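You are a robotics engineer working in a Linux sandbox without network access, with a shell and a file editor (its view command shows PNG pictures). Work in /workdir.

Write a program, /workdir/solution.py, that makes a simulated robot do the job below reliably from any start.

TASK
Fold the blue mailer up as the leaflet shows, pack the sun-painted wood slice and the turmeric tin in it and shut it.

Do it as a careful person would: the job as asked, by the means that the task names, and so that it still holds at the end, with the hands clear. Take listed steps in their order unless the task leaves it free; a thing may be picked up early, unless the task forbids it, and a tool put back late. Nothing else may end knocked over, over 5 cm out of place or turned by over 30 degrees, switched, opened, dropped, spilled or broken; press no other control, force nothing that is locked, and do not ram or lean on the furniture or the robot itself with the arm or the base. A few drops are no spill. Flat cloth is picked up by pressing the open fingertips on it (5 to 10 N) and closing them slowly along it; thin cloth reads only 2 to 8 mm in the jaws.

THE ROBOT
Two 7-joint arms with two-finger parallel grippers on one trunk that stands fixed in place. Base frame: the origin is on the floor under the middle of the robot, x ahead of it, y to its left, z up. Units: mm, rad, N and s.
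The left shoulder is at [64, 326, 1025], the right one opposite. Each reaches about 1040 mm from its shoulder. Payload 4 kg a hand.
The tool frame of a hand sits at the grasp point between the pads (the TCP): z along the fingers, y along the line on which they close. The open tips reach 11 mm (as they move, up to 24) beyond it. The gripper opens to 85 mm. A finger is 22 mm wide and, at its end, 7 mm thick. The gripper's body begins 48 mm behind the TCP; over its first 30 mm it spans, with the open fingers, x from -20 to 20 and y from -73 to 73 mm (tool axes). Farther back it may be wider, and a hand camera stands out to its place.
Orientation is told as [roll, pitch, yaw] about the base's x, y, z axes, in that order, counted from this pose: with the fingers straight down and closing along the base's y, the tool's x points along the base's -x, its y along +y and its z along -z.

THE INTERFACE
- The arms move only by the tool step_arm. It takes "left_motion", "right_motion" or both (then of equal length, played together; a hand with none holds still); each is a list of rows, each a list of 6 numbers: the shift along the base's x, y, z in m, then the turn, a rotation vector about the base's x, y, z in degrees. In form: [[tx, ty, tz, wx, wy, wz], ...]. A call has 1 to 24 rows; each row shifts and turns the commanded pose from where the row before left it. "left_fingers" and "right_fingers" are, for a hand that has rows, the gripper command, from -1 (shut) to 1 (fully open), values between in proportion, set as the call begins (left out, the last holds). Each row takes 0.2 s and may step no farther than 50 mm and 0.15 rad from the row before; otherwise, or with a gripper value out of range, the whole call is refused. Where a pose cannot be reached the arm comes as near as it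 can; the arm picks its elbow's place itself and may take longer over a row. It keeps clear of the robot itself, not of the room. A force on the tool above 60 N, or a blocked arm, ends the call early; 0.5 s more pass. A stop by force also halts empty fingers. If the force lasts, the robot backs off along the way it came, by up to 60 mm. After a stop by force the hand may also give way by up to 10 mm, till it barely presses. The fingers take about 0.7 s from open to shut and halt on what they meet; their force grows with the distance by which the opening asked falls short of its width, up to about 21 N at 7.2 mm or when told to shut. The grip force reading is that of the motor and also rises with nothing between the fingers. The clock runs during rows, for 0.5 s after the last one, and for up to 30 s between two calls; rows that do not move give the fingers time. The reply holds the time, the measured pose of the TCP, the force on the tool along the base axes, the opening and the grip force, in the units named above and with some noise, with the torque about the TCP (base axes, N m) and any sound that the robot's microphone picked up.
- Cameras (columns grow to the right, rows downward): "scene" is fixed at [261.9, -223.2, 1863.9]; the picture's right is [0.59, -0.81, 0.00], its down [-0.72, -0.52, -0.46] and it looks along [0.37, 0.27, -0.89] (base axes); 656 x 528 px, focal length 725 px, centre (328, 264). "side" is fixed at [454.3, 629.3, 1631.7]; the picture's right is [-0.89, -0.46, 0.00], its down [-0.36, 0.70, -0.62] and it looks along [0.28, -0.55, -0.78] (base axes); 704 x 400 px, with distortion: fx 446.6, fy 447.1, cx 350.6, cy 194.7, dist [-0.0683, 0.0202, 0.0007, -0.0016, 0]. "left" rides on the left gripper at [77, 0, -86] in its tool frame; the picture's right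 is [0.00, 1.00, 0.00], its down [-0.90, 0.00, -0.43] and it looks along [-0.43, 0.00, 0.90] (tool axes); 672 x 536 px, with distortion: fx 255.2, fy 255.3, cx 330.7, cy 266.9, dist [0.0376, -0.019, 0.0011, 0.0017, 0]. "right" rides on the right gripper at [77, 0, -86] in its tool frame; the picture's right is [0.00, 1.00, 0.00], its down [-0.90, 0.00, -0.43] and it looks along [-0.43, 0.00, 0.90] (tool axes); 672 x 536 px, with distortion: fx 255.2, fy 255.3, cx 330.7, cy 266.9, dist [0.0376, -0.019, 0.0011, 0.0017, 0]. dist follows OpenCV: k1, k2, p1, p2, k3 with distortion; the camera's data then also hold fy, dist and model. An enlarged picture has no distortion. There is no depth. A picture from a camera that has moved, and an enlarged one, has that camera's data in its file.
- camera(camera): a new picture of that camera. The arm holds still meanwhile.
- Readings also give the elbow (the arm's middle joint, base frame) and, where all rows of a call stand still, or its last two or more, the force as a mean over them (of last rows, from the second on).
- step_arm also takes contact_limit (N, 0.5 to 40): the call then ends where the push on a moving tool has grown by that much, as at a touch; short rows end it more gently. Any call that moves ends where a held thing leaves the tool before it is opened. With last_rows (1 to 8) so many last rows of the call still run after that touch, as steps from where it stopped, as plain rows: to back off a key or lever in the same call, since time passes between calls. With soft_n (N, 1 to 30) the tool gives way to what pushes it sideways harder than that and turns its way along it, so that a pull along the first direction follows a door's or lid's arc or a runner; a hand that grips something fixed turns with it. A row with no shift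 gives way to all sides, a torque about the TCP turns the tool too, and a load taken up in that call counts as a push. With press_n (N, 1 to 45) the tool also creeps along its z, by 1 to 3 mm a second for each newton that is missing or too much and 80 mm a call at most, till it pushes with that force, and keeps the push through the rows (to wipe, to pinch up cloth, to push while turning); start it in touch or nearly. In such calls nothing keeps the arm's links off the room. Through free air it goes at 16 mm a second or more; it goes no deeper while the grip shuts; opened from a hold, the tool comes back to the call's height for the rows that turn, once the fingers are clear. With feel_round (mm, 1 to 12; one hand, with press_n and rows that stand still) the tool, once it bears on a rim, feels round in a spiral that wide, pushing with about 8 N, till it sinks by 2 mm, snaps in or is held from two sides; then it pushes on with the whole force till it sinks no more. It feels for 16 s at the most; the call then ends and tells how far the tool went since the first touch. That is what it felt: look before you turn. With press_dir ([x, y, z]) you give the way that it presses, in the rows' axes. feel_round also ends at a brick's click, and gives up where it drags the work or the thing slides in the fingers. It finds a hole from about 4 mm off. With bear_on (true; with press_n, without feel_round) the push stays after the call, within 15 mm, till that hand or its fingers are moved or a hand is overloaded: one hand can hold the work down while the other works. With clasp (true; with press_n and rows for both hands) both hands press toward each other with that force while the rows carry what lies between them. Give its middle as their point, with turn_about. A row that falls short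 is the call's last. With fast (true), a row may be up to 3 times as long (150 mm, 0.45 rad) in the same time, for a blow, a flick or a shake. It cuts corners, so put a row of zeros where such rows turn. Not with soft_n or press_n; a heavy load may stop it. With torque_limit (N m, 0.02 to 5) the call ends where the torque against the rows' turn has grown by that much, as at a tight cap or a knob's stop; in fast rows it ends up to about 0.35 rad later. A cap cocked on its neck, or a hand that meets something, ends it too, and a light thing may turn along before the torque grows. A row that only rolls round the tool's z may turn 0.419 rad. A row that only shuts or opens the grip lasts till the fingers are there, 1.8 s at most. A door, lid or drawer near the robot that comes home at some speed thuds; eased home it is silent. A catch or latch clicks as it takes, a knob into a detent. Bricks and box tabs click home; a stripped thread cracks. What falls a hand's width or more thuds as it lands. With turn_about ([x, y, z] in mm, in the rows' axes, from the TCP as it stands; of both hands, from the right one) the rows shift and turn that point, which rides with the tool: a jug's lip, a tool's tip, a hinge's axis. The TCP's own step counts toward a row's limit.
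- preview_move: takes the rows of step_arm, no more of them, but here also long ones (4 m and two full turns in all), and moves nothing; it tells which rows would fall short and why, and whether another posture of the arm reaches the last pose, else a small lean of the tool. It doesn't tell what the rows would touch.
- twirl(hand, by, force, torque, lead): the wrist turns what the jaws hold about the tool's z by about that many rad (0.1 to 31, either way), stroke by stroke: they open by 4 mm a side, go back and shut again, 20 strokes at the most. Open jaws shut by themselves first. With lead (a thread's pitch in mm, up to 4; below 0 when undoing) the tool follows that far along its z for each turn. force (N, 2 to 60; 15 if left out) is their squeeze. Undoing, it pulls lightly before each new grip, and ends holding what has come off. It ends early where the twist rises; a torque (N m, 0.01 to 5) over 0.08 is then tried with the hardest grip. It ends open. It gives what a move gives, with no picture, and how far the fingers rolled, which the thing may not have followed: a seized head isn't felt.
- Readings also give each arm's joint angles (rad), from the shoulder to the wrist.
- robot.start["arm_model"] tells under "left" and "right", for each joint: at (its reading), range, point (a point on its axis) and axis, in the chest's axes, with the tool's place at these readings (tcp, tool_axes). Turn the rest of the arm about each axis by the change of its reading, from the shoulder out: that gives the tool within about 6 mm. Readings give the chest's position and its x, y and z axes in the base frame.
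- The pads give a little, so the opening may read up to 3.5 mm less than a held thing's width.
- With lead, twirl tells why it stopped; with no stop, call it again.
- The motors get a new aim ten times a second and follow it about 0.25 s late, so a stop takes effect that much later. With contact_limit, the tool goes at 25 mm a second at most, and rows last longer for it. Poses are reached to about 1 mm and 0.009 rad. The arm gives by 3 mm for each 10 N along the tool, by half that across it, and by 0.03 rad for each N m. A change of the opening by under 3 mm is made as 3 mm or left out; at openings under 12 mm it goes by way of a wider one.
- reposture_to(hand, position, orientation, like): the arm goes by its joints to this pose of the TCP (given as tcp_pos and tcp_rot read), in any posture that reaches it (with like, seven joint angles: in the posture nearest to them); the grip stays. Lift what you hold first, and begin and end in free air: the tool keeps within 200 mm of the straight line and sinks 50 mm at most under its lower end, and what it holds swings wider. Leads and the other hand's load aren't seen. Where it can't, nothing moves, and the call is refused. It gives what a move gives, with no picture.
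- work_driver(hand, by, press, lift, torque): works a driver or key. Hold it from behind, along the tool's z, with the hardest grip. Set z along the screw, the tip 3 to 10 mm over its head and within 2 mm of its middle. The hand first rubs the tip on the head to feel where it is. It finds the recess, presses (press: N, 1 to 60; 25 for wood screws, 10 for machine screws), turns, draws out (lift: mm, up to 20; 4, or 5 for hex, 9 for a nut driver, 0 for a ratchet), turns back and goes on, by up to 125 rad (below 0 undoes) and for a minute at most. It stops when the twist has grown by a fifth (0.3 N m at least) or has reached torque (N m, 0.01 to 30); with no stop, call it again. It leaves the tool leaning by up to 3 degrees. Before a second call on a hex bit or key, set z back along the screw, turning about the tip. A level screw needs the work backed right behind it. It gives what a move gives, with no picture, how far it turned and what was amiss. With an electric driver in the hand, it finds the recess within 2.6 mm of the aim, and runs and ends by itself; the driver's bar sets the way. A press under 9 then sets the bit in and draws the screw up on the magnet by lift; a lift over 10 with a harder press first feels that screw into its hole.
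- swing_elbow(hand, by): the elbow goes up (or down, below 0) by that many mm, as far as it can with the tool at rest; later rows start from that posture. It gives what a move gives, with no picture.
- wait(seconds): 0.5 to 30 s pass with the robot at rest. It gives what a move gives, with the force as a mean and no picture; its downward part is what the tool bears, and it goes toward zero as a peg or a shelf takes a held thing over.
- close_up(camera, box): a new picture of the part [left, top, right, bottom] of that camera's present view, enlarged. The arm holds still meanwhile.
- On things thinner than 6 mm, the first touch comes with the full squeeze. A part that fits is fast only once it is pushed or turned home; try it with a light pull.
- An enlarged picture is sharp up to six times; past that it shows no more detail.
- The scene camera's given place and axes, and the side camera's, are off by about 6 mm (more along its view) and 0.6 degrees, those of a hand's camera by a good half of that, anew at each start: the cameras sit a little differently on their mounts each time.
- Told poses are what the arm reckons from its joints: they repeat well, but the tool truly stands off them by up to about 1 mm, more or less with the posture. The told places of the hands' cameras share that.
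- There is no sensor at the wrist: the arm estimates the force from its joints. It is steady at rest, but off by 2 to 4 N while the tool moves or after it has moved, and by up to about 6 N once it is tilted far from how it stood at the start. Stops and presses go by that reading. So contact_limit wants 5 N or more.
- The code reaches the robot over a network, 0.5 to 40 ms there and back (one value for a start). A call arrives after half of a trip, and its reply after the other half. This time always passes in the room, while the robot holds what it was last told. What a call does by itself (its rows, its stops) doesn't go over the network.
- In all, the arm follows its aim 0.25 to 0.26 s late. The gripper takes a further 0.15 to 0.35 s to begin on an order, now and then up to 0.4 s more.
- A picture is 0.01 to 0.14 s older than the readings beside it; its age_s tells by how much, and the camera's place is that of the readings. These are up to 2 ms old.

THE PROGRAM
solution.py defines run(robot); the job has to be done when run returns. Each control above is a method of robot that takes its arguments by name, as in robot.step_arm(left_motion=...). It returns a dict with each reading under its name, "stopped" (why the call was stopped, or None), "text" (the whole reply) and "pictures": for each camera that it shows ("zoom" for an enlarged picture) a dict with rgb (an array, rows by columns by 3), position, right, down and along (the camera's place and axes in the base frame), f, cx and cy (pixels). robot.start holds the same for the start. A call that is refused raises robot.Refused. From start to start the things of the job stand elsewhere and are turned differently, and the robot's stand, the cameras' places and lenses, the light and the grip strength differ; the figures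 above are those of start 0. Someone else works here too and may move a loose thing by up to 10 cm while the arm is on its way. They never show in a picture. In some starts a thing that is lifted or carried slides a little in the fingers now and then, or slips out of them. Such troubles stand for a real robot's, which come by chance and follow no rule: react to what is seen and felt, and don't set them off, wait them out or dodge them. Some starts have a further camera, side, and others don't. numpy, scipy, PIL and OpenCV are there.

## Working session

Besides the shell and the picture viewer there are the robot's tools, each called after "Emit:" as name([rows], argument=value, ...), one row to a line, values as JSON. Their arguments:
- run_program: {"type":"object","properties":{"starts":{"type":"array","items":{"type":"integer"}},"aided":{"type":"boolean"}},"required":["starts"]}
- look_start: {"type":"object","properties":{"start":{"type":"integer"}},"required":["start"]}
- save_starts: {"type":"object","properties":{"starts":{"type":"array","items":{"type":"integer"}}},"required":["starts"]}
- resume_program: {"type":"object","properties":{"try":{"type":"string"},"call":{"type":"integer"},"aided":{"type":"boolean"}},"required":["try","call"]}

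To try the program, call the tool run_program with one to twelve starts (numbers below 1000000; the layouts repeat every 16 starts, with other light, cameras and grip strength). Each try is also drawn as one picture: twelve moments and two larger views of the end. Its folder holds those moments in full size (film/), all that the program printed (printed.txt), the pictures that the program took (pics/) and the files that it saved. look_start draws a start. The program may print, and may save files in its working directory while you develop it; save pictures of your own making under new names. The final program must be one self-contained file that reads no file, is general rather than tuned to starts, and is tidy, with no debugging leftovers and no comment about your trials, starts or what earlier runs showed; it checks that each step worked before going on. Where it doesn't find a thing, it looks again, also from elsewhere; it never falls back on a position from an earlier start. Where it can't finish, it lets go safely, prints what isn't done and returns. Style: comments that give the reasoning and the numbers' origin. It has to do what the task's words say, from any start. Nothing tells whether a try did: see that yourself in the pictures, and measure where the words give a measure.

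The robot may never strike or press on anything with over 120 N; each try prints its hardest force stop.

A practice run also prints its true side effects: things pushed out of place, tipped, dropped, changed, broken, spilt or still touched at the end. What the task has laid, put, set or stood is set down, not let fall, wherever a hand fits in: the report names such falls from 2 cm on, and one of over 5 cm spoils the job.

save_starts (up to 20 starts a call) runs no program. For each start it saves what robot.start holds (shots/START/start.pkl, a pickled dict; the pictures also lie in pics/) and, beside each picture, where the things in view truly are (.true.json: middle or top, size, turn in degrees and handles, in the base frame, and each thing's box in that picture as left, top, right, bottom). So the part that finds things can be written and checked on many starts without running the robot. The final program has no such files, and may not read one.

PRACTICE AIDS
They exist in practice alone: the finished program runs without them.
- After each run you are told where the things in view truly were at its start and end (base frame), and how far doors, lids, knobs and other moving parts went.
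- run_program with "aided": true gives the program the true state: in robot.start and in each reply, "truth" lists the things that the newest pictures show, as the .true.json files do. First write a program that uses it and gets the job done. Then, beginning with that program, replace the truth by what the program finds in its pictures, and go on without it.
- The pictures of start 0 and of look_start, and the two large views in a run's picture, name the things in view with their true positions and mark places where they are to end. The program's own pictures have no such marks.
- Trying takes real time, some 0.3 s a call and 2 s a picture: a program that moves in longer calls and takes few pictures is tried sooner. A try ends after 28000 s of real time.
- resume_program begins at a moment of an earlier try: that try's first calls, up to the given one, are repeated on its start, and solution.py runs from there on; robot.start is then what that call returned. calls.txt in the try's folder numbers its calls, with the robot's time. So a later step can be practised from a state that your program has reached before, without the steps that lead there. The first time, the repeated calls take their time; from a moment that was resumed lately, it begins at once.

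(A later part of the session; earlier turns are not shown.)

Emit:
run_program(starts=[108,109,110,111,112,113,114,115,116,117,118,119])

```text
start 108: the program ran to its end; ended at 673 s after 428 calls; force stops 0; side effects: none; picture: runs/052_start108/film.png
truly, at the start (base frame, mm): blue mailer middle [623.0, -54.0, 741.0], turned -74.0 degrees; sun-painted wood slice middle [811.0, 327.0, 748.0], turned -65.0 degrees; blue mailer inside top [627.0, -53.0, 743.0], turned -74.0 degrees; turmeric tin middle [633.0, -342.0, 748.0], turned -106.0 degrees; blue mailer right front ear middle [574.0, -174.0, 741.0], turned to -0.0 degrees (shut 90.0, open 0.0); blue mailer front wall middle [545.0, -76.0, 741.0], turned to 0.0 degrees (shut 90.0, open 0.0); blue mailer right wall top middle [662.0, -195.0, 741.0], turned to -0.0 degrees (shut 90.0, open 0.0); blue mailer right inner wall middle [671.0, -225.0, 741.0], turned to -0.0 degrees (shut 90.0, open 0.0); blue mailer right outer wall middle [653.0, -163.0, 741.0], turned to -0.0 degrees (shut 90.0, open 0.0); blue mailer right back ear middle [727.0, -131.0, 741.0], turned to 0.0 degrees (shut 90.0, open 0.0); blue mailer left front ear middle [519.0, 23.0, 741.0], turned to -0.0 degrees (shut 90.0, open 0.0); blue mailer back wall middle [701.0, -32.0, 741.0], turned to -0.0 degrees (shut 90.0, open 0.0); blue mailer left outer wall middle [592.0, 55.0, 741.0], turned to -0.0 degrees (shut 90.0, open 0.0)
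truly, at the end (base frame, mm): blue mailer middle [579.0, 0.0, 741.0], turned -90.0 degrees; sun-painted wood slice middle [598.0, -31.0, 751.0], turned -101.0 degrees; blue mailer inside top [583.0, 0.0, 743.0], turned -90.0 degrees; turmeric tin middle [573.0, 29.0, 751.0], turned -71.0 degrees; blue mailer left wall top middle [580.0, 80.0, 800.0], turned to 93.9 degrees (shut 90.0, open 0.0); blue mailer right wall top middle [579.0, -80.0, 800.0], turned to 92.7 degrees (shut 90.0, open 0.0); blue mailer left front ear middle [550.0, 80.0, 770.0], turned to 89.4 degrees (shut 90.0, open 0.0); blue mailer right front ear middle [549.0, -80.0, 770.0], turned to 89.4 degrees (shut 90.0, open 0.0); blue mailer left outer wall middle [580.0, 84.0, 771.0], turned to 89.5 degrees (shut 90.0, open 0.0); blue mailer right outer wall middle [579.0, -83.0, 771.0], turned to 89.5 degrees (shut 90.0, open 0.0); blue mailer left lid wing middle [581.0, 72.0, 777.0], turned to 90.3 degrees (shut 90.0, open 0.0); blue mailer right lid wing middle [580.0, -72.0, 777.0], turned to 89.3 degrees (shut 90.0, open 0.0); blue mailer left inner wall middle [580.0, 77.0, 771.0], turned to 85.4 degrees (shut 90.0, open 0.0); blue mailer right inner wall middle [579.0, -76.0, 772.0], turned to 86.6 degrees (shut 90.0, open 0.0); blue mailer left back ear middle [608.0, 80.0, 769.0], turned to 89.5 degrees (shut 90.0, open 0.0); blue mailer right back ear middle [607.0, -80.0, 769.0], turned to 89.5 degrees (shut 90.0, open 0.0)
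truly, parts that move: blue mailer right front ear turns from 90 (shut) to 0 (open) degrees: -0 at the start, -39.5 to 172 on the way, 89.4 at the end; blue mailer front wall turns from 90 (shut) to 0 (open) degrees: 0 at the start, 0 to 152.4 on the way, 89.2 at the end; blue mailer right wall top turns from 90 (shut) to 0 (open) degrees: -0 at the start, -0 to 94 on the way, 92.7 at the end; blue mailer right inner wall turns from 90 (shut) to 0 (open) degrees: -0 at the start, -0 to 108.8 on the way, 86.6 at the end; blue mailer right outer wall turns from 90 (shut) to 0 (open) degrees: -0 at the start, -0 to 90.5 on the way, 89.5 at the end; blue mailer right back ear turns from 90 (shut) to 0 (open) degrees: 0 at the start, -28.8 to 172 on the way, 89.5 at the end; blue mailer left front ear turns from 90 (shut) to 0 (open) degrees: -0 at the start, -39.5 to 172 on the way, 89.4 at the end; blue mailer back wall turns from 90 (shut) to 0 (open) degrees: -0 at the start, -0.6 to 149.5 on the way, 91.2 at the end
The mailer is folded, packed and shut.

start 109: the program ran to its end; ended at 682 s after 445 calls; force stops 0; side effects: none; picture: runs/052_start109/film.png
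truly, at the start (base frame, mm): blue mailer middle [603.0, 36.0, 741.0], turned -85.0 degrees; sun-painted wood slice middle [614.0, 322.0, 748.0], turned -69.0 degrees; blue mailer inside top [607.0, 37.0, 743.0], turned -85.0 degrees; turmeric tin middle [686.0, -259.0, 748.0], turned -106.0 degrees; blue mailer left inner wall middle [589.0, 214.0, 741.0], turned to -0.0 degrees (shut 90.0, open 0.0); blue mailer left front ear middle [516.0, 132.0, 741.0], turned to -0.0 degrees (shut 90.0, open 0.0); blue mailer left wall top middle [592.0, 182.0, 741.0], turned to -0.0 degrees (shut 90.0, open 0.0); blue mailer left outer wall middle [594.0, 149.0, 741.0], turned to -0.0 degrees (shut 90.0, open 0.0); blue mailer left back ear middle [674.0, 145.0, 741.0], turned to 0.0 degrees (shut 90.0, open 0.0); blue mailer front wall middle [523.0, 30.0, 741.0], turned to 0.0 degrees (shut 90.0, open 0.0); blue mailer right front ear middle [532.0, -72.0, 741.0], turned to -0.0 degrees (shut 90.0, open 0.0); blue mailer back wall middle [684.0, 43.0, 741.0], turned to -0.0 degrees (shut 90.0, open 0.0); blue mailer left lid wing middle [756.0, 142.0, 741.0], turned to 0.0 degrees (shut 90.0, open 0.0); blue mailer right inner wall middle [618.0, -141.0, 741.0], turned to -0.0 degrees (shut 90.0, open 0.0); blue mailer right wall top middle [615.0, -109.0, 741.0], turned to -0.0 degrees (shut 90.0, open 0.0); blue mailer right outer wall middle [612.0, -76.0, 741.0], turned to -0.0 degrees (shut 90.0, open 0.0)
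truly, at the end (base frame, mm): blue mailer middle [580.0, 2.0, 741.0], turned -90.0 degrees; sun-painted wood slice middle [602.0, -30.0, 751.0], turned -102.0 degrees; blue mailer inside top [584.0, 2.0, 743.0], turned -90.0 degrees; turmeric tin middle [574.0, 32.0, 751.0], turned -79.0 degrees; blue mailer left wall top middle [580.0, 82.0, 800.0], turned to 93.6 degrees (shut 90.0, open 0.0); blue mailer right wall top middle [580.0, -78.0, 800.0], turned to 92.6 degrees (shut 90.0, open 0.0); blue mailer left front ear middle [551.0, 82.0, 770.0], turned to 89.4 degrees (shut 90.0, open 0.0); blue mailer left outer wall middle [580.0, 85.0, 771.0], turned to 89.5 degrees (shut 90.0, open 0.0); blue mailer right front ear middle [551.0, -78.0, 770.0], turned to 89.4 degrees (shut 90.0, open 0.0); blue mailer left lid wing middle [581.0, 74.0, 777.0], turned to 90.7 degrees (shut 90.0, open 0.0); blue mailer right outer wall middle [580.0, -82.0, 771.0], turned to 89.5 degrees (shut 90.0, open 0.0); blue mailer left inner wall middle [580.0, 78.0, 771.0], turned to 85.7 degrees (shut 90.0, open 0.0); blue mailer right lid wing middle [581.0, -70.0, 777.0], turned to 91.1 degrees (shut 90.0, open 0.0); blue mailer right inner wall middle [580.0, -75.0, 772.0], turned to 86.7 degrees (shut 90.0, open 0.0); blue mailer left back ear middle [608.0, 82.0, 769.0], turned to 89.5 degrees (shut 90.0, open 0.0); blue mailer right back ear middle [609.0, -78.0, 769.0], turned to 89.5 degrees (shut 90.0, open 0.0)
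truly, parts that move: blue mailer left inner wall turns from 90 (shut) to 0 (open) degrees: -0 at the start, -0 to 108.9 on the way, 85.7 at the end; blue mailer left front ear turns from 90 (shut) to 0 (open) degrees: -0 at the start, -39.1 to 172 on the way, 89.4 at the end; blue mailer left wall top turns from 90 (shut) to 0 (open) degrees: -0 at the start, -0 to 99.3 on the way, 93.6 at the end; blue mailer left outer wall turns from 90 (shut) to 0 (open) degrees: -0 at the start, -0.3 to 90.5 on the way, 89.5 at the end; blue mailer left back ear turns from 90 (shut) to 0 (open) degrees: 0 at the start, -32.9 to 172 on the way, 89.5 at the end; blue mailer front wall turns from 90 (shut) to 0 (open) degrees: 0 at the start, 0 to 152.2 on the way, 89.2 at the end; blue mailer right front ear turns from 90 (shut) to 0 (open) degrees: -0 at the start, -39.1 to 172 on the way, 89.4 at the end; blue mailer back wall turns from 90 (shut) to 0 (open) degrees: -0 at the start, -0.2 to 150.8 on the way, 91.2 at the end
The mailer is folded, packed and shut.

start 110: the program ran to its end; ended at 682 s after 431 calls; force stops 0; side effects: none; picture: runs/052_start110/film.png
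truly, at the start (base frame, mm): blue mailer middle [610.0, -5.0, 741.0], turned -86.0 degrees; sun-painted wood slice middle [742.0, 229.0, 748.0], turned -127.0 degrees; blue mailer inside top [614.0, -5.0, 743.0], turned -86.0 degrees; turmeric tin middle [707.0, -315.0, 748.0], turned -54.0 degrees; blue mailer left inner wall middle [600.0, 172.0, 741.0], turned to -0.0 degrees (shut 90.0, open 0.0); blue mailer left wall top middle [602.0, 140.0, 741.0], turned to -0.0 degrees (shut 90.0, open 0.0); blue mailer left front ear middle [525.0, 92.0, 741.0], turned to -0.0 degrees (shut 90.0, open 0.0); blue mailer left outer wall middle [604.0, 107.0, 741.0], turned to -0.0 degrees (shut 90.0, open 0.0); blue mailer left back ear middle [684.0, 102.0, 741.0], turned to 0.0 degrees (shut 90.0, open 0.0); blue mailer front wall middle [530.0, -10.0, 741.0], turned to 0.0 degrees (shut 90.0, open 0.0); blue mailer left lid wing middle [765.0, 98.0, 741.0], turned to 0.0 degrees (shut 90.0, open 0.0); blue mailer back wall middle [691.0, 0.0, 741.0], turned to -0.0 degrees (shut 90.0, open 0.0)
truly, at the end (base frame, mm): blue mailer middle [579.0, 1.0, 741.0], turned -90.0 degrees; sun-painted wood slice middle [597.0, -29.0, 751.0], turned -154.0 degrees; blue mailer inside top [583.0, 1.0, 743.0], turned -90.0 degrees; turmeric tin middle [573.0, 31.0, 751.0], turned -20.0 degrees; blue mailer left wall top middle [579.0, 81.0, 800.0], turned to 94.3 degrees (shut 90.0, open 0.0); blue mailer right wall top middle [578.0, -80.0, 800.0], turned to 92.1 degrees (shut 90.0, open 0.0); blue mailer left front ear middle [550.0, 81.0, 770.0], turned to 89.6 degrees (shut 90.0, open 0.0); blue mailer right front ear middle [549.0, -79.0, 770.0], turned to 89.4 degrees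 (shut 90.0, open 0.0); blue mailer left outer wall middle [579.0, 84.0, 771.0], turned to 89.6 degrees (shut 90.0, open 0.0); blue mailer right outer wall middle [578.0, -83.0, 771.0], turned to 89.5 degrees (shut 90.0, open 0.0); blue mailer left lid wing middle [580.0, 72.0, 777.0], turned to 90.9 degrees (shut 90.0, open 0.0); blue mailer right lid wing middle [579.0, -71.0, 777.0], turned to 90.1 degrees (shut 90.0, open 0.0); blue mailer right inner wall middle [578.0, -76.0, 772.0], turned to 87.2 degrees (shut 90.0, open 0.0); blue mailer left inner wall middle [579.0, 77.0, 771.0], turned to 85.0 degrees (shut 90.0, open 0.0); blue mailer right back ear middle [607.0, -80.0, 769.0], turned to 89.5 degrees (shut 90.0, open 0.0); blue mailer left back ear middle [608.0, 81.0, 769.0], turned to 89.5 degrees (shut 90.0, open 0.0)
truly, parts that move: blue mailer left inner wall turns from 90 (shut) to 0 (open) degrees: -0 at the start, -0 to 107.4 on the way, 85 at the end; blue mailer left wall top turns from 90 (shut) to 0 (open) degrees: -0 at the start, -0 to 99.3 on the way, 94.3 at the end; blue mailer left front ear turns from 90 (shut) to 0 (open) degrees: -0 at the start, -35.1 to 172 on the way, 89.6 at the end; blue mailer left outer wall turns from 90 (shut) to 0 (open) degrees: -0 at the start, -0.9 to 90.5 on the way, 89.6 at the end; blue mailer left back ear turns from 90 (shut) to 0 (open) degrees: 0 at the start, -33.3 to 172 on the way, 89.5 at the end; blue mailer front wall turns from 90 (shut) to 0 (open) degrees: 0 at the start, 0 to 151.2 on the way, 89.2 at the end; blue mailer left lid wing turns from 90 (shut) to 0 (open) degrees: 0 at the start, 0 to 172 on the way, 90.9 at the end; blue mailer back wall turns from 90 (shut) to 0 (open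) degrees: -0 at the start, -0.5 to 150.9 on the way, 91.2 at the end
The mailer is folded, packed and shut.

start 111: the program ran to its end; ended at 643 s after 420 calls; force stops 0; side effects: none; picture: runs/052_start111/film.png
truly, at the start (base frame, mm): blue mailer middle [633.0, -19.0, 741.0], turned -83.0 degrees; sun-painted wood slice middle [713.0, 345.0, 748.0], turned -82.0 degrees; blue mailer inside top [637.0, -18.0, 743.0], turned -83.0 degrees; turmeric tin middle [657.0, -342.0, 748.0], turned -128.0 degrees; blue mailer left inner wall middle [611.0, 158.0, 741.0], turned to -0.0 degrees (shut 90.0, open 0.0); blue mailer left wall top middle [615.0, 126.0, 741.0], turned to -0.0 degrees (shut 90.0, open 0.0); blue mailer left front ear middle [541.0, 73.0, 741.0], turned to -0.0 degrees (shut 90.0, open 0.0); blue mailer right front ear middle [567.0, -130.0, 741.0], turned to -0.0 degrees (shut 90.0, open 0.0); blue mailer left outer wall middle [619.0, 94.0, 741.0], turned to -0.0 degrees (shut 90.0, open 0.0); blue mailer right inner wall middle [655.0, -195.0, 741.0], turned to -0.0 degrees (shut 90.0, open 0.0); blue mailer right wall top middle [651.0, -163.0, 741.0], turned to -0.0 degrees (shut 90.0, open 0.0); blue mailer right outer wall middle [647.0, -131.0, 741.0], turned to -0.0 degrees (shut 90.0, open 0.0); blue mailer front wall middle [553.0, -29.0, 741.0], turned to 0.0 degrees (shut 90.0, open 0.0); blue mailer left back ear middle [699.0, 93.0, 741.0], turned to 0.0 degrees (shut 90.0, open 0.0); blue mailer right back ear middle [725.0, -110.0, 741.0], turned to 0.0 degrees (shut 90.0, open 0.0); blue mailer left lid wing middle [781.0, 94.0, 741.0], turned to 0.0 degrees (shut 90.0, open 0.0)
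truly, at the end (base frame, mm): blue mailer middle [580.0, 0.0, 741.0], turned -90.0 degrees; sun-painted wood slice middle [599.0, -30.0, 751.0], turned -122.0 degrees; blue mailer inside top [584.0, 0.0, 743.0], turned -90.0 degrees; turmeric tin middle [573.0, 30.0, 751.0], turned -92.0 degrees; blue mailer right wall top middle [579.0, -80.0, 800.0], turned to 92.7 degrees (shut 90.0, open 0.0); blue mailer left wall top middle [580.0, 80.0, 800.0], turned to 93.3 degrees (shut 90.0, open 0.0); blue mailer left front ear middle [550.0, 80.0, 770.0], turned to 89.4 degrees (shut 90.0, open 0.0); blue mailer right outer wall middle [579.0, -83.0, 771.0], turned to 89.5 degrees (shut 90.0, open 0.0); blue mailer left outer wall middle [580.0, 84.0, 771.0], turned to 89.5 degrees (shut 90.0, open 0.0); blue mailer right lid wing middle [581.0, -72.0, 777.0], turned to 90.2 degrees (shut 90.0, open 0.0); blue mailer right inner wall middle [579.0, -76.0, 772.0], turned to 86.6 degrees (shut 90.0, open 0.0); blue mailer left lid wing middle [581.0, 72.0, 777.0], turned to 91.5 degrees (shut 90.0, open 0.0); blue mailer left inner wall middle [580.0, 76.0, 771.0], turned to 86.0 degrees (shut 90.0, open 0.0); blue mailer right back ear middle [608.0, -80.0, 769.0], turned to 89.5 degrees (shut 90.0, open 0.0); blue mailer left back ear middle [608.0, 80.0, 769.0], turned to 89.5 degrees (shut 90.0, open 0.0); blue mailer lid middle [580.0, 0.0, 798.0], turned to 91.5 degrees (shut 90.0, open 0.0)
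truly, parts that move: blue mailer left inner wall turns from 90 (shut) to 0 (open) degrees: -0 at the start, -0 to 109.5 on the way, 86 at the end; blue mailer left wall top turns from 90 (shut) to 0 (open) degrees: -0 at the start, -0.1 to 99.4 on the way, 93.3 at the end; blue mailer left front ear turns from 90 (shut) to 0 (open) degrees: -0 at the start, -35.6 to 172 on the way, 89.4 at the end; blue mailer right front ear turns from 90 (shut) to 0 (open) degrees: -0 at the start, -35.6 to 172 on the way, 89.4 at the end; blue mailer left outer wall turns from 90 (shut) to 0 (open) degrees: -0 at the start, -0.6 to 90.5 on the way, 89.5 at the end; blue mailer right inner wall turns from 90 (shut) to 0 (open) degrees: -0 at the start, -0 to 109.9 on the way, 86.6 at the end; blue mailer right wall top turns from 90 (shut) to 0 (open) degrees: -0 at the start, -0 to 96.5 on the way, 92.7 at the end; blue mailer right outer wall turns from 90 (shut) to 0 (open) degrees: -0 at the start, -0 to 90.5 on the way, 89.5 at the end
The mailer is folded, packed and shut.

start 112: the program ran to its end; ended at 715 s after 483 calls; force stops 0; side effects: none; picture: runs/052_start112/film.png
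truly, at the start (base frame, mm): blue mailer middle [622.0, 9.0, 741.0], turned -89.0 degrees; sun-painted wood slice middle [696.0, 347.0, 748.0], turned -61.0 degrees; blue mailer inside top [626.0, 9.0, 743.0], turned -89.0 degrees; turmeric tin middle [814.0, -197.0, 748.0], turned -102.0 degrees; blue mailer left inner wall middle [619.0, 186.0, 741.0], turned to -0.0 degrees (shut 90.0, open 0.0); blue mailer left front ear middle [541.0, 110.0, 741.0], turned to -0.0 degrees (shut 90.0, open 0.0); blue mailer left wall top middle [620.0, 154.0, 741.0], turned to -0.0 degrees (shut 90.0, open 0.0); blue mailer left outer wall middle [620.0, 122.0, 741.0], turned to -0.0 degrees (shut 90.0, open 0.0); blue mailer front wall middle [541.0, 7.0, 741.0], turned to 0.0 degrees (shut 90.0, open 0.0); blue mailer left back ear middle [700.0, 112.0, 741.0], turned to 0.0 degrees (shut 90.0, open 0.0); blue mailer back wall middle [703.0, 10.0, 741.0], turned to -0.0 degrees (shut 90.0, open 0.0); blue mailer left lid wing middle [781.0, 104.0, 741.0], turned to 0.0 degrees (shut 90.0, open 0.0)
truly, at the end (base frame, mm): blue mailer middle [578.0, 0.0, 741.0], turned -91.0 degrees; sun-painted wood slice middle [596.0, -30.0, 751.0], turned -147.0 degrees; blue mailer inside top [582.0, 0.0, 743.0], turned -91.0 degrees; turmeric tin middle [571.0, 29.0, 751.0], turned -78.0 degrees; blue mailer left wall top middle [578.0, 80.0, 800.0], turned to 94.0 degrees (shut 90.0, open 0.0); blue mailer right wall top middle [577.0, -81.0, 800.0], turned to 92.5 degrees (shut 90.0, open 0.0); blue mailer left front ear middle [549.0, 80.0, 770.0], turned to 89.4 degrees (shut 90.0, open 0.0); blue mailer right front ear middle [547.0, -80.0, 770.0], turned to 89.4 degrees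 (shut 90.0, open 0.0); blue mailer left outer wall middle [578.0, 83.0, 771.0], turned to 89.6 degrees (shut 90.0, open 0.0); blue mailer right outer wall middle [577.0, -84.0, 771.0], turned to 89.5 degrees (shut 90.0, open 0.0); blue mailer left lid wing middle [579.0, 72.0, 777.0], turned to 90.4 degrees (shut 90.0, open 0.0); blue mailer right lid wing middle [578.0, -72.0, 777.0], turned to 91.2 degrees (shut 90.0, open 0.0); blue mailer left inner wall middle [578.0, 76.0, 771.0], turned to 85.2 degrees (shut 90.0, open 0.0); blue mailer right inner wall middle [577.0, -77.0, 772.0], turned to 86.8 degrees (shut 90.0, open 0.0); blue mailer right back ear middle [605.0, -81.0, 769.0], turned to 89.5 degrees (shut 90.0, open 0.0); blue mailer left back ear middle [607.0, 79.0, 769.0], turned to 89.5 degrees (shut 90.0, open 0.0)
truly, parts that move: blue mailer left inner wall turns from 90 (shut) to 0 (open) degrees: -0 at the start, -0 to 109 on the way, 85.2 at the end; blue mailer left front ear turns from 90 (shut) to 0 (open) degrees: -0 at the start, -41.8 to 172 on the way, 89.4 at the end; blue mailer left wall top turns from 90 (shut) to 0 (open) degrees: -0 at the start, -0.1 to 99.4 on the way, 94 at the end; blue mailer left outer wall turns from 90 (shut) to 0 (open) degrees: -0 at the start, -0.1 to 90.5 on the way, 89.6 at the end; blue mailer front wall turns from 90 (shut) to 0 (open) degrees: 0 at the start, 0 to 153.1 on the way, 89.2 at the end; blue mailer left back ear turns from 90 (shut) to 0 (open) degrees: 0 at the start, -31.2 to 172 on the way, 89.5 at the end; blue mailer back wall turns from 90 (shut) to 0 (open) degrees: -0 at the start, -0.6 to 150.2 on the way, 91.2 at the end; blue mailer left lid wing turns from 90 (shut) to 0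 (open) degrees: 0 at the start, 0 to 172 on the way, 90.4 at the end
While packing the wood slice: the left hand lost its hold.
The mailer is folded, packed and shut.

start 113: the program ran to its end; ended at 654 s after 431 calls; force stops 0; side effects: none; picture: runs/052_start113/film.png
truly, at the start (base frame, mm): blue mailer middle [599.0, -21.0, 741.0], turned -91.0 degrees; sun-painted wood slice middle [730.0, 212.0, 748.0], turned -62.0 degrees; blue mailer inside top [603.0, -21.0, 743.0], turned -91.0 degrees; turmeric tin middle [608.0, -297.0, 748.0], turned -71.0 degrees; blue mailer right inner wall middle [595.0, -198.0, 741.0], turned to -0.0 degrees (shut 90.0, open 0.0); blue mailer right front ear middle [517.0, -121.0, 741.0], turned to -0.0 degrees (shut 90.0, open 0.0); blue mailer right wall top middle [596.0, -166.0, 741.0], turned to -0.0 degrees (shut 90.0, open 0.0); blue mailer left inner wall middle [603.0, 157.0, 741.0], turned to -0.0 degrees (shut 90.0, open 0.0); blue mailer left front ear middle [522.0, 83.0, 741.0], turned to -0.0 degrees (shut 90.0, open 0.0); blue mailer left wall top middle [602.0, 125.0, 741.0], turned to -0.0 degrees (shut 90.0, open 0.0); blue mailer right outer wall middle [597.0, -134.0, 741.0], turned to -0.0 degrees (shut 90.0, open 0.0); blue mailer left outer wall middle [602.0, 92.0, 741.0], turned to -0.0 degrees (shut 90.0, open 0.0); blue mailer right back ear middle [677.0, -125.0, 741.0], turned to 0.0 degrees (shut 90.0, open 0.0); blue mailer left back ear middle [681.0, 80.0, 741.0], turned to 0.0 degrees (shut 90.0, open 0.0); blue mailer front wall middle [518.0, -19.0, 741.0], turned to 0.0 degrees (shut 90.0, open 0.0); blue mailer back wall middle [680.0, -22.0, 741.0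], turned to -0.0 degrees (shut 90.0, open 0.0)
truly, at the end (base frame, mm): blue mailer middle [580.0, 0.0, 741.0], turned -90.0 degrees; sun-painted wood slice middle [599.0, -29.0, 751.0], turned -86.0 degrees; blue mailer inside top [584.0, 0.0, 743.0], turned -90.0 degrees; turmeric tin middle [572.0, 30.0, 751.0], turned -37.0 degrees; blue mailer right wall top middle [580.0, -80.0, 800.0], turned to 92.9 degrees (shut 90.0, open 0.0); blue mailer left wall top middle [579.0, 80.0, 800.0], turned to 93.3 degrees (shut 90.0, open 0.0); blue mailer right front ear middle [550.0, -80.0, 770.0], turned to 89.4 degrees (shut 90.0, open 0.0); blue mailer left front ear middle [550.0, 80.0, 770.0], turned to 89.4 degrees (shut 90.0, open 0.0); blue mailer right outer wall middle [580.0, -83.0, 771.0], turned to 89.5 degrees (shut 90.0, open 0.0); blue mailer left outer wall middle [579.0, 84.0, 771.0], turned to 89.5 degrees (shut 90.0, open 0.0); blue mailer right lid wing middle [581.0, -72.0, 777.0], turned to 90.9 degrees (shut 90.0, open 0.0); blue mailer left lid wing middle [581.0, 72.0, 777.0], turned to 90.8 degrees (shut 90.0, open 0.0); blue mailer right inner wall middle [580.0, -76.0, 771.0], turned to 86.4 degrees (shut 90.0, open 0.0); blue mailer left inner wall middle [579.0, 76.0, 771.0], turned to 85.9 degrees (shut 90.0, open 0.0); blue mailer right back ear middle [608.0, -80.0, 769.0], turned to 89.5 degrees (shut 90.0, open 0.0); blue mailer left back ear middle [608.0, 80.0, 769.0], turned to 89.5 degrees (shut 90.0, open 0.0)
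truly, parts that move: blue mailer right inner wall turns from 90 (shut) to 0 (open) degrees: -0 at the start, -0 to 108.5 on the way, 86.4 at the end; blue mailer right front ear turns from 90 (shut) to 0 (open) degrees: -0 at the start, -40 to 172 on the way, 89.4 at the end; blue mailer right wall top turns from 90 (shut) to 0 (open) degrees: -0 at the start, -0 to 94.8 on the way, 92.9 at the end; blue mailer left inner wall turns from 90 (shut) to 0 (open) degrees: -0 at the start, -0 to 109.5 on the way, 85.9 at the end; blue mailer left front ear turns from 90 (shut) to 0 (open) degrees: -0 at the start, -40 to 172 on the way, 89.4 at the end; blue mailer left wall top turns from 90 (shut) to 0 (open) degrees: -0 at the start, -0.1 to 99.4 on the way, 93.3 at the end; blue mailer right outer wall turns from 90 (shut) to 0 (open) degrees: -0 at the start, -0 to 90.5 on the way, 89.5 at the end; blue mailer left outer wall turns from 90 (shut) to 0 (open) degrees: -0 at the start, -0.5 to 90.5 on the way, 89.5 at the end
The mailer is folded, packed and shut.

start 114: the program ran to its end; ended at 655 s after 423 calls; force stops 0; side effects: none; picture: runs/052_start114/film.png
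truly, at the start (base frame, mm): blue mailer middle [624.0, 69.0, 741.0], turned -104.0 degrees; sun-painted wood slice middle [629.0, 323.0, 748.0], turned -99.0 degrees; blue mailer inside top [628.0, 68.0, 743.0], turned -104.0 degrees; turmeric tin middle [761.0, -300.0, 748.0], turned -72.0 degrees; blue mailer left front ear middle [572.0, 188.0, 741.0], turned to -0.0 degrees (shut 90.0, open 0.0); blue mailer front wall middle [546.0, 89.0, 741.0], turned to 0.0 degrees (shut 90.0, open 0.0); blue mailer left outer wall middle [651.0, 179.0, 741.0], turned to -0.0 degrees (shut 90.0, open 0.0); blue mailer left wall top middle [659.0, 211.0, 741.0], turned to -0.0 degrees (shut 90.0, open 0.0); blue mailer left inner wall middle [667.0, 242.0, 741.0], turned to -0.0 degrees (shut 90.0, open 0.0); blue mailer right front ear middle [522.0, -11.0, 741.0], turned to -0.0 degrees (shut 90.0, open 0.0); blue mailer left back ear middle [726.0, 150.0, 741.0], turned to 0.0 degrees (shut 90.0, open 0.0); blue mailer back wall middle [703.0, 50.0, 741.0], turned to -0.0 degrees (shut 90.0, open 0.0); blue mailer right outer wall middle [597.0, -40.0, 741.0], turned to -0.0 degrees (shut 90.0, open 0.0); blue mailer right wall top middle [589.0, -72.0, 741.0], turned to -0.0 degrees (shut 90.0, open 0.0); blue mailer right back ear middle [676.0, -49.0, 741.0], turned to 0.0 degrees (shut 90.0, open 0.0); blue mailer left lid wing middle [802.0, 121.0, 741.0], turned to 0.0 degrees (shut 90.0, open 0.0)
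truly, at the end (base frame, mm): blue mailer middle [579.0, 1.0, 741.0], turned -91.0 degrees; sun-painted wood slice middle [598.0, -31.0, 751.0], turned -132.0 degrees; turmeric tin middle [572.0, 30.0, 751.0], turned -38.0 degrees; blue mailer right wall top middle [578.0, -80.0, 800.0], turned to 92.5 degrees (shut 90.0, open 0.0); blue mailer left wall top middle [580.0, 81.0, 800.0], turned to 93.3 degrees (shut 90.0, open 0.0); blue mailer right front ear middle [549.0, -79.0, 770.0], turned to 89.4 degrees (shut 90.0, open 0.0); blue mailer left front ear middle [550.0, 81.0, 770.0], turned to 89.4 degrees (shut 90.0, open 0.0); blue mailer right outer wall middle [578.0, -83.0, 771.0], turned to 89.5 degrees (shut 90.0, open 0.0); blue mailer left outer wall middle [580.0, 84.0, 771.0], turned to 89.5 degrees (shut 90.0, open 0.0); blue mailer right lid wing middle [579.0, -71.0, 777.0], turned to 90.2 degrees (shut 90.0, open 0.0); blue mailer left lid wing middle [581.0, 72.0, 777.0], turned to 90.6 degrees (shut 90.0, open 0.0); blue mailer right inner wall middle [578.0, -76.0, 772.0], turned to 86.8 degrees (shut 90.0, open 0.0); blue mailer left inner wall middle [580.0, 77.0, 771.0], turned to 86.0 degrees (shut 90.0, open 0.0); blue mailer right back ear middle [606.0, -80.0, 769.0], turned to 89.5 degrees (shut 90.0, open 0.0); blue mailer left back ear middle [608.0, 80.0, 769.0], turned to 89.5 degrees (shut 90.0, open 0.0); blue mailer lid middle [579.0, 1.0, 798.0], turned to 91.5 degrees (shut 90.0, open 0.0)
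truly, parts that move: blue mailer left front ear turns from 90 (shut) to 0 (open) degrees: -0 at the start, -41.7 to 172 on the way, 89.4 at the end; blue mailer front wall turns from 90 (shut) to 0 (open) degrees: 0 at the start, 0 to 152.9 on the way, 89.2 at the end; blue mailer left outer wall turns from 90 (shut) to 0 (open) degrees: -0 at the start, -1.1 to 90.5 on the way, 89.5 at the end; blue mailer left wall top turns from 90 (shut) to 0 (open) degrees: -0 at the start, -0.1 to 99.5 on the way, 93.3 at the end; blue mailer left inner wall turns from 90 (shut) to 0 (open) degrees: -0 at the start, -0 to 109.3 on the way, 86 at the end; blue mailer right front ear turns from 90 (shut) to 0 (open) degrees: -0 at the start, -41.7 to 172 on the way, 89.4 at the end; blue mailer left back ear turns from 90 (shut) to 0 (open) degrees: 0 at the start, -33.7 to 172 on the way, 89.5 at the end; blue mailer back wall turns from 90 (shut) to 0 (open) degrees: -0 at the start, -0.7 to 151 on the way, 91.2 at the end
The mailer is folded, packed and shut.

start 115: the program ran to its end; ended at 667 s after 420 calls; force stops 0; side effects: none; picture: runs/052_start115/film.png
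truly, at the start (base frame, mm): blue mailer middle [617.0, 39.0, 741.0], turned -100.0 degrees; sun-painted wood slice middle [810.0, 303.0, 748.0], turned -110.0 degrees; blue mailer inside top [621.0, 39.0, 743.0], turned -100.0 degrees; turmeric tin middle [574.0, -313.0, 748.0], turned -120.0 degrees; blue mailer right inner wall middle [587.0, -136.0, 741.0], turned to -0.0 degrees (shut 90.0, open 0.0); blue mailer right wall top middle [592.0, -104.0, 741.0], turned to -0.0 degrees (shut 90.0, open 0.0); blue mailer right front ear middle [521.0, -48.0, 741.0], turned to -0.0 degrees (shut 90.0, open 0.0); blue mailer right outer wall middle [598.0, -72.0, 741.0], turned to -0.0 degrees (shut 90.0, open 0.0); blue mailer right back ear middle [678.0, -75.0, 741.0], turned to 0.0 degrees (shut 90.0, open 0.0); blue mailer front wall middle [538.0, 53.0, 741.0], turned to 0.0 degrees (shut 90.0, open 0.0)
truly, at the end (base frame, mm): blue mailer middle [580.0, 0.0, 741.0], turned -90.0 degrees; sun-painted wood slice middle [599.0, -29.0, 751.0], turned -144.0 degrees; blue mailer inside top [584.0, 0.0, 743.0], turned -90.0 degrees; turmeric tin middle [571.0, 28.0, 751.0], turned -85.0 degrees; blue mailer left wall top middle [580.0, 80.0, 800.0], turned to 93.2 degrees (shut 90.0, open 0.0); blue mailer right wall top middle [579.0, -80.0, 800.0], turned to 92.9 degrees (shut 90.0, open 0.0); blue mailer left front ear middle [550.0, 80.0, 770.0], turned to 89.4 degrees (shut 90.0, open 0.0); blue mailer right front ear middle [550.0, -80.0, 770.0], turned to 89.4 degrees (shut 90.0, open 0.0); blue mailer left outer wall middle [580.0, 84.0, 771.0], turned to 89.5 degrees (shut 90.0, open 0.0); blue mailer right outer wall middle [579.0, -83.0, 771.0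], turned to 89.5 degrees (shut 90.0, open 0.0); blue mailer left lid wing middle [581.0, 72.0, 777.0], turned to 90.8 degrees (shut 90.0, open 0.0); blue mailer right lid wing middle [581.0, -72.0, 777.0], turned to 90.7 degrees (shut 90.0, open 0.0); blue mailer left inner wall middle [580.0, 77.0, 771.0], turned to 86.1 degrees (shut 90.0, open 0.0); blue mailer right inner wall middle [579.0, -76.0, 771.0], turned to 86.4 degrees (shut 90.0, open 0.0); blue mailer left back ear middle [608.0, 80.0, 769.0], turned to 89.5 degrees (shut 90.0, open 0.0); blue mailer right back ear middle [608.0, -80.0, 769.0], turned to 89.5 degrees (shut 90.0, open 0.0)
truly, parts that move: blue mailer right inner wall turns from 90 (shut) to 0 (open) degrees: -0 at the start, -0 to 108.9 on the way, 86.4 at the end; blue mailer right wall top turns from 90 (shut) to 0 (open) degrees: -0 at the start, -0 to 94.1 on the way, 92.9 at the end; blue mailer right front ear turns from 90 (shut) to 0 (open) degrees: -0 at the start, -33.9 to 172 on the way, 89.4 at the end; blue mailer right outer wall turns from 90 (shut) to 0 (open) degrees: -0 at the start, -0 to 90.5 on the way, 89.5 at the end; blue mailer right back ear turns from 90 (shut) to 0 (open) degrees: 0 at the start, -29.1 to 172 on the way, 89.5 at the end; blue mailer front wall turns from 90 (shut) to 0 (open) degrees: 0 at the start, 0 to 150.9 on the way, 89.2 at the end; blue mailer left inner wall turns from 90 (shut) to 0 (open) degrees: -0 at the start, -0 to 108.9 on the way, 86.1 at the end; blue mailer left wall top turns from 90 (shut) to 0 (open) degrees: -0 at the start, -0 to 99.5 on the way, 93.2 at the end
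The mailer is folded, packed and shut.

start 116: the program ran to its end; ended at 661 s after 435 calls; force stops 0; side effects: none; picture: runs/052_start116/film.png
truly, at the start (base frame, mm): blue mailer middle [602.0, -7.0, 741.0], turned -82.0 degrees; sun-painted wood slice middle [652.0, 319.0, 748.0], turned -125.0 degrees; blue mailer inside top [606.0, -7.0, 743.0], turned -82.0 degrees; turmeric tin middle [637.0, -331.0, 748.0], turned -109.0 degrees; blue mailer left inner wall middle [578.0, 169.0, 741.0], turned to -0.0 degrees (shut 90.0, open 0.0); blue mailer left wall top middle [582.0, 137.0, 741.0], turned to -0.0 degrees (shut 90.0, open 0.0); blue mailer left front ear middle [509.0, 83.0, 741.0], turned to -0.0 degrees (shut 90.0, open 0.0); blue mailer left outer wall middle [587.0, 105.0, 741.0], turned to -0.0 degrees (shut 90.0, open 0.0); blue mailer right front ear middle [538.0, -120.0, 741.0], turned to -0.0 degrees (shut 90.0, open 0.0); blue mailer right inner wall middle [627.0, -183.0, 741.0], turned to -0.0 degrees (shut 90.0, open 0.0); blue mailer right wall top middle [622.0, -152.0, 741.0], turned to -0.0 degrees (shut 90.0, open 0.0); blue mailer right outer wall middle [618.0, -119.0, 741.0], turned to -0.0 degrees (shut 90.0, open 0.0); blue mailer left back ear middle [667.0, 105.0, 741.0], turned to 0.0 degrees (shut 90.0, open 0.0); blue mailer front wall middle [522.0, -18.0, 741.0], turned to 0.0 degrees (shut 90.0, open 0.0); blue mailer right back ear middle [695.0, -98.0, 741.0], turned to 0.0 degrees (shut 90.0, open 0.0); blue mailer left lid wing middle [749.0, 107.0, 741.0], turned to 0.0 degrees (shut 90.0, open 0.0)
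truly, at the end (base frame, mm): blue mailer middle [579.0, -1.0, 741.0], turned -90.0 degrees; sun-painted wood slice middle [597.0, -32.0, 751.0], turned -154.0 degrees; blue mailer inside top [583.0, -1.0, 743.0], turned -90.0 degrees; turmeric tin middle [574.0, 30.0, 751.0], turned -77.0 degrees; blue mailer right wall top middle [579.0, -81.0, 800.0], turned to 92.9 degrees (shut 90.0, open 0.0); blue mailer left wall top middle [579.0, 79.0, 800.0], turned to 93.3 degrees (shut 90.0, open 0.0); blue mailer right front ear middle [549.0, -81.0, 770.0], turned to 89.4 degrees (shut 90.0, open 0.0); blue mailer left front ear middle [550.0, 79.0, 770.0], turned to 89.4 degrees (shut 90.0, open 0.0); blue mailer right outer wall middle [579.0, -85.0, 771.0], turned to 89.5 degrees (shut 90.0, open 0.0); blue mailer left outer wall middle [579.0, 82.0, 771.0], turned to 89.5 degrees (shut 90.0, open 0.0); blue mailer right lid wing middle [580.0, -73.0, 777.0], turned to 91.1 degrees (shut 90.0, open 0.0); blue mailer right inner wall middle [579.0, -78.0, 771.0], turned to 86.4 degrees (shut 90.0, open 0.0); blue mailer left lid wing middle [581.0, 71.0, 777.0], turned to 90.5 degrees (shut 90.0, open 0.0); blue mailer left inner wall middle [579.0, 75.0, 771.0], turned to 86.0 degrees (shut 90.0, open 0.0); blue mailer right back ear middle [607.0, -81.0, 769.0], turned to 89.5 degrees (shut 90.0, open 0.0); blue mailer left back ear middle [608.0, 79.0, 769.0], turned to 89.5 degrees (shut 90.0, open 0.0)
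truly, parts that move: blue mailer left inner wall turns from 90 (shut) to 0 (open) degrees: -0 at the start, -0 to 109.5 on the way, 86 at the end; blue mailer left wall top turns from 90 (shut) to 0 (open) degrees: -0 at the start, -0.1 to 99.5 on the way, 93.3 at the end; blue mailer left front ear turns from 90 (shut) to 0 (open) degrees: -0 at the start, -34.8 to 172 on the way, 89.4 at the end; blue mailer left outer wall turns from 90 (shut) to 0 (open) degrees: -0 at the start, -0.2 to 90.5 on the way, 89.5 at the end; blue mailer right front ear turns from 90 (shut) to 0 (open) degrees: -0 at the start, -34.8 to 172 on the way, 89.4 at the end; blue mailer right inner wall turns from 90 (shut) to 0 (open) degrees: -0 at the start, -0 to 109.9 on the way, 86.4 at the end; blue mailer right wall top turns from 90 (shut) to 0 (open) degrees: -0 at the start, -0 to 95.1 on the way, 92.9 at the end; blue mailer right outer wall turns from 90 (shut) to 0 (open) degrees: -0 at the start, -0 to 90.5 on the way, 89.5 at the end
The mailer is folded, packed and shut.

start 117: the program ran to its end; ended at 688 s after 435 calls; force stops 0; side effects: none; picture: runs/052_start117/film.png
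truly, at the start (base frame, mm): blue mailer middle [616.0, 17.0, 741.0], turned -106.0 degrees; sun-painted wood slice middle [725.0, 302.0, 748.0], turned -87.0 degrees; blue mailer inside top [620.0, 16.0, 743.0], turned -106.0 degrees; turmeric tin middle [691.0, -283.0, 748.0], turned -71.0 degrees; blue mailer right inner wall middle [567.0, -154.0, 741.0], turned to -0.0 degrees (shut 90.0, open 0.0); blue mailer right wall top middle [576.0, -123.0, 741.0], turned to -0.0 degrees (shut 90.0, open 0.0); blue mailer right outer wall middle [585.0, -92.0, 741.0], turned to -0.0 degrees (shut 90.0, open 0.0); blue mailer right front ear middle [512.0, -60.0, 741.0], turned to -0.0 degrees (shut 90.0, open 0.0); blue mailer right back ear middle [665.0, -104.0, 741.0], turned to 0.0 degrees (shut 90.0, open 0.0); blue mailer front wall middle [539.0, 39.0, 741.0], turned to 0.0 degrees (shut 90.0, open 0.0); blue mailer right lid wing middle [745.0, -117.0, 741.0], turned to 0.0 degrees (shut 90.0, open 0.0); blue mailer back wall middle [694.0, -6.0, 741.0], turned to -0.0 degrees (shut 90.0, open 0.0); blue mailer lid middle [771.0, -27.0, 741.0], turned to -0.0 degrees (shut 90.0, open 0.0); blue mailer left front ear middle [568.0, 137.0, 741.0], turned to -0.0 degrees (shut 90.0, open 0.0); blue mailer left outer wall middle [647.0, 125.0, 741.0], turned to -0.0 degrees (shut 90.0, open 0.0); blue mailer left back ear middle [721.0, 93.0, 741.0], turned to 0.0 degrees (shut 90.0, open 0.0)
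truly, at the end (base frame, mm): blue mailer middle [578.0, 0.0, 741.0], turned -90.0 degrees; sun-painted wood slice middle [597.0, -31.0, 751.0], turned -123.0 degrees; blue mailer inside top [582.0, 0.0, 743.0], turned -90.0 degrees; turmeric tin middle [571.0, 30.0, 751.0], turned -38.0 degrees; blue mailer left wall top middle [578.0, 80.0, 800.0], turned to 93.0 degrees (shut 90.0, open 0.0); blue mailer right wall top middle [578.0, -81.0, 800.0], turned to 93.1 degrees (shut 90.0, open 0.0); blue mailer left front ear middle [549.0, 80.0, 770.0], turned to 89.4 degrees (shut 90.0, open 0.0); blue mailer left outer wall middle [578.0, 83.0, 771.0], turned to 89.5 degrees (shut 90.0, open 0.0); blue mailer right outer wall middle [578.0, -84.0, 771.0], turned to 89.5 degrees (shut 90.0, open 0.0); blue mailer left lid wing middle [580.0, 71.0, 777.0], turned to 90.7 degrees (shut 90.0, open 0.0); blue mailer right lid wing middle [579.0, -72.0, 777.0], turned to 90.8 degrees (shut 90.0, open 0.0); blue mailer left inner wall middle [578.0, 76.0, 771.0], turned to 86.3 degrees (shut 90.0, open 0.0); blue mailer right inner wall middle [578.0, -77.0, 771.0], turned to 86.2 degrees (shut 90.0, open 0.0); blue mailer left back ear middle [607.0, 80.0, 769.0], turned to 89.5 degrees (shut 90.0, open 0.0); blue mailer right back ear middle [606.0, -81.0, 769.0], turned to 89.5 degrees (shut 90.0, open 0.0); blue mailer lid middle [578.0, 0.0, 798.0], turned to 91.5 degrees (shut 90.0, open 0.0)
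truly, parts that move: blue mailer right inner wall turns from 90 (shut) to 0 (open) degrees: -0 at the start, -0.1 to 108.7 on the way, 86.2 at the end; blue mailer right wall top turns from 90 (shut) to 0 (open) degrees: -0 at the start, -0 to 94.9 on the way, 93.1 at the end; blue mailer right outer wall turns from 90 (shut) to 0 (open) degrees: -0 at the start, -0 to 90.5 on the way, 89.5 at the end; blue mailer right front ear turns from 90 (shut) to 0 (open) degrees: -0 at the start, -37.6 to 172 on the way, 89.4 at the end; blue mailer right back ear turns from 90 (shut) to 0 (open) degrees: 0 at the start, -30.1 to 172 on the way, 89.5 at the end; blue mailer front wall turns from 90 (shut) to 0 (open) degrees: 0 at the start, 0 to 152 on the way, 89.3 at the end; blue mailer right lid wing turns from 90 (shut) to 0 (open) degrees: 0 at the start, 0 to 172 on the way, 90.8 at the end; blue mailer back wall turns from 90 (shut) to 0 (open) degrees: -0 at the start, -0.7 to 150 on the way, 91.2 at the end
The mailer is folded, packed and shut.

start 118: the program ran to its end; ended at 650 s after 423 calls; force stops 0; side effects: none; picture: runs/052_start118/film.png
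truly, at the start (base frame, mm): blue mailer middle [621.0, -43.0, 741.0], turned -122.0 degrees; sun-painted wood slice middle [729.0, 349.0, 748.0], turned -64.0 degrees; blue mailer inside top [624.0, -45.0, 743.0], turned -122.0 degrees; turmeric tin middle [686.0, -303.0, 748.0], turned -108.0 degrees; blue mailer left front ear middle [607.0, 86.0, 741.0], turned to -0.0 degrees (shut 90.0, open 0.0); blue mailer right inner wall middle [527.0, -194.0, 741.0], turned to -0.0 degrees (shut 90.0, open 0.0); blue mailer right wall top middle [544.0, -167.0, 741.0], turned to -0.0 degrees (shut 90.0, open 0.0); blue mailer right outer wall middle [561.0, -139.0, 741.0], turned to -0.0 degrees (shut 90.0, open 0.0); blue mailer front wall middle [552.0, 0.0, 741.0], turned to 0.0 degrees (shut 90.0, open 0.0); blue mailer right front ear middle [499.0, -88.0, 741.0], turned to -0.0 degrees (shut 90.0, open 0.0); blue mailer right back ear middle [635.0, -172.0, 741.0], turned to 0.0 degrees (shut 90.0, open 0.0); blue mailer left outer wall middle [680.0, 53.0, 741.0], turned to -0.0 degrees (shut 90.0, open 0.0); blue mailer left wall top middle [698.0, 81.0, 741.0], turned to -0.0 degrees (shut 90.0, open 0.0); blue mailer left inner wall middle [714.0, 109.0, 741.0], turned to -0.0 degrees (shut 90.0, open 0.0); blue mailer right lid wing middle [708.0, -207.0, 741.0], turned to 0.0 degrees (shut 90.0, open 0.0); blue mailer back wall middle [690.0, -85.0, 741.0], turned to -0.0 degrees (shut 90.0, open 0.0)
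truly, at the end (base frame, mm): blue mailer middle [579.0, -1.0, 741.0], turned -90.0 degrees; sun-painted wood slice middle [597.0, -29.0, 751.0], turned -102.0 degrees; blue mailer inside top [583.0, -1.0, 743.0], turned -90.0 degrees; turmeric tin middle [573.0, 29.0, 751.0], turned -78.0 degrees; blue mailer right wall top middle [578.0, -81.0, 800.0], turned to 93.2 degrees (shut 90.0, open 0.0); blue mailer left wall top middle [579.0, 79.0, 800.0], turned to 93.6 degrees (shut 90.0, open 0.0); blue mailer right front ear middle [549.0, -81.0, 770.0], turned to 89.4 degrees (shut 90.0, open 0.0); blue mailer left front ear middle [550.0, 80.0, 770.0], turned to 89.4 degrees (shut 90.0, open 0.0); blue mailer right outer wall middle [578.0, -84.0, 771.0], turned to 89.5 degrees (shut 90.0, open 0.0); blue mailer left outer wall middle [579.0, 83.0, 771.0], turned to 89.5 degrees (shut 90.0, open 0.0); blue mailer right lid wing middle [580.0, -73.0, 777.0], turned to 90.3 degrees (shut 90.0, open 0.0); blue mailer right inner wall middle [578.0, -77.0, 771.0], turned to 86.1 degrees (shut 90.0, open 0.0); blue mailer left lid wing middle [580.0, 71.0, 777.0], turned to 90.9 degrees (shut 90.0, open 0.0); blue mailer left inner wall middle [579.0, 76.0, 771.0], turned to 85.7 degrees (shut 90.0, open 0.0); blue mailer right back ear middle [607.0, -81.0, 769.0], turned to 89.5 degrees (shut 90.0, open 0.0); blue mailer left back ear middle [607.0, 79.0, 769.0], turned to 89.5 degrees (shut 90.0, open 0.0)
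truly, parts that move: blue mailer left front ear turns from 90 (shut) to 0 (open) degrees: -0 at the start, -36.5 to 172 on the way, 89.4 at the end; blue mailer right inner wall turns from 90 (shut) to 0 (open) degrees: -0 at the start, -0 to 108.3 on the way, 86.1 at the end; blue mailer right wall top turns from 90 (shut) to 0 (open) degrees: -0 at the start, -0 to 96.5 on the way, 93.2 at the end; blue mailer right outer wall turns from 90 (shut) to 0 (open) degrees: -0 at the start, -0 to 90.5 on the way, 89.5 at the end; blue mailer front wall turns from 90 (shut) to 0 (open) degrees: 0 at the start, 0 to 151.4 on the way, 89.2 at the end; blue mailer right front ear turns from 90 (shut) to 0 (open) degrees: -0 at the start, -36.5 to 172 on the way, 89.4 at the end; blue mailer right back ear turns from 90 (shut) to 0 (open) degrees: 0 at the start, -30.5 to 172 on the way, 89.5 at the end; blue mailer left outer wall turns from 90 (shut) to 0 (open) degrees: -0 at the start, -0.8 to 90.5 on the way, 89.5 at the end
The mailer is folded, packed and shut.

start 119: the program ran to its end; ended at 680 s after 432 calls; force stops 0; side effects: none; picture: runs/052_start119/film.png
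truly, at the start (base frame, mm): blue mailer middle [625.0, -60.0, 741.0], turned -59.0 degrees; sun-painted wood slice middle [594.0, 312.0, 748.0], turned -82.0 degrees; blue mailer inside top [628.0, -57.0, 743.0], turned -59.0 degrees; turmeric tin middle [730.0, -311.0, 748.0], turned -91.0 degrees; blue mailer right front ear middle [609.0, -188.0, 741.0], turned to -0.0 degrees (shut 90.0, open 0.0); blue mailer front wall middle [555.0, -101.0, 741.0], turned to 0.0 degrees (shut 90.0, open 0.0); blue mailer left inner wall middle [533.0, 93.0, 741.0], turned to -0.0 degrees (shut 90.0, open 0.0); blue mailer right outer wall middle [683.0, -156.0, 741.0], turned to -0.0 degrees (shut 90.0, open 0.0); blue mailer right wall top middle [700.0, -185.0, 741.0], turned to -0.0 degrees (shut 90.0, open 0.0); blue mailer left wall top middle [550.0, 66.0, 741.0], turned to -0.0 degrees (shut 90.0, open 0.0); blue mailer right inner wall middle [716.0, -212.0, 741.0], turned to -0.0 degrees (shut 90.0, open 0.0); blue mailer left outer wall middle [567.0, 37.0, 741.0], turned to -0.0 degrees (shut 90.0, open 0.0); blue mailer left back ear middle [640.0, 69.0, 741.0], turned to 0.0 degrees (shut 90.0, open 0.0); blue mailer left front ear middle [504.0, -13.0, 741.0], turned to -0.0 degrees (shut 90.0, open 0.0); blue mailer left lid wing middle [714.0, 103.0, 741.0], turned to 0.0 degrees (shut 90.0, open 0.0); blue mailer right back ear middle [746.0, -107.0, 741.0], turned to 0.0 degrees (shut 90.0, open 0.0)
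truly, at the end (base frame, mm): blue mailer middle [580.0, 0.0, 741.0], turned -90.0 degrees; sun-painted wood slice middle [600.0, -29.0, 751.0], turned -114.0 degrees; blue mailer inside top [584.0, 0.0, 743.0], turned -90.0 degrees; turmeric tin middle [573.0, 29.0, 751.0], turned -57.0 degrees; blue mailer left wall top middle [580.0, 80.0, 800.0], turned to 93.4 degrees (shut 90.0, open 0.0); blue mailer right wall top middle [579.0, -80.0, 800.0], turned to 92.8 degrees (shut 90.0, open 0.0); blue mailer left front ear middle [551.0, 80.0, 770.0], turned to 89.4 degrees (shut 90.0, open 0.0); blue mailer right front ear middle [550.0, -80.0, 770.0], turned to 89.4 degrees (shut 90.0, open 0.0); blue mailer left outer wall middle [580.0, 83.0, 771.0], turned to 89.5 degrees (shut 90.0, open 0.0); blue mailer right outer wall middle [579.0, -84.0, 771.0], turned to 89.5 degrees (shut 90.0, open 0.0); blue mailer right lid wing middle [581.0, -72.0, 777.0], turned to 90.4 degrees (shut 90.0, open 0.0); blue mailer left lid wing middle [581.0, 71.0, 777.0], turned to 92.8 degrees (shut 90.0, open 0.0); blue mailer left inner wall middle [580.0, 76.0, 771.0], turned to 85.9 degrees (shut 90.0, open 0.0); blue mailer right inner wall middle [579.0, -77.0, 771.0], turned to 86.5 degrees (shut 90.0, open 0.0); blue mailer right back ear middle [608.0, -80.0, 769.0], turned to 89.5 degrees (shut 90.0, open 0.0); blue mailer left back ear middle [608.0, 80.0, 769.0], turned to 89.5 degrees (shut 90.0, open 0.0)
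truly, parts that move: blue mailer right front ear turns from 90 (shut) to 0 (open) degrees: -0 at the start, -35.5 to 172 on the way, 89.4 at the end; blue mailer front wall turns from 90 (shut) to 0 (open) degrees: 0 at the start, 0 to 151.3 on the way, 89.3 at the end; blue mailer left inner wall turns from 90 (shut) to 0 (open) degrees: -0 at the start, -0 to 109 on the way, 85.9 at the end; blue mailer right outer wall turns from 90 (shut) to 0 (open) degrees: -0 at the start, -0 to 90.6 on the way, 89.5 at the end; blue mailer right wall top turns from 90 (shut) to 0 (open) degrees: -0 at the start, -0 to 96.3 on the way, 92.8 at the end; blue mailer left wall top turns from 90 (shut) to 0 (open) degrees: -0 at the start, -0.2 to 99.5 on the way, 93.4 at the end; blue mailer right inner wall turns from 90 (shut) to 0 (open) degrees: -0 at the start, -0.1 to 108.8 on the way, 86.5 at the end; blue mailer left outer wall turns from 90 (shut) to 0 (open) degrees: -0 at the start, -1.1 to 90.5 on the way, 89.5 at the end
The mailer is folded, packed and shut.
```

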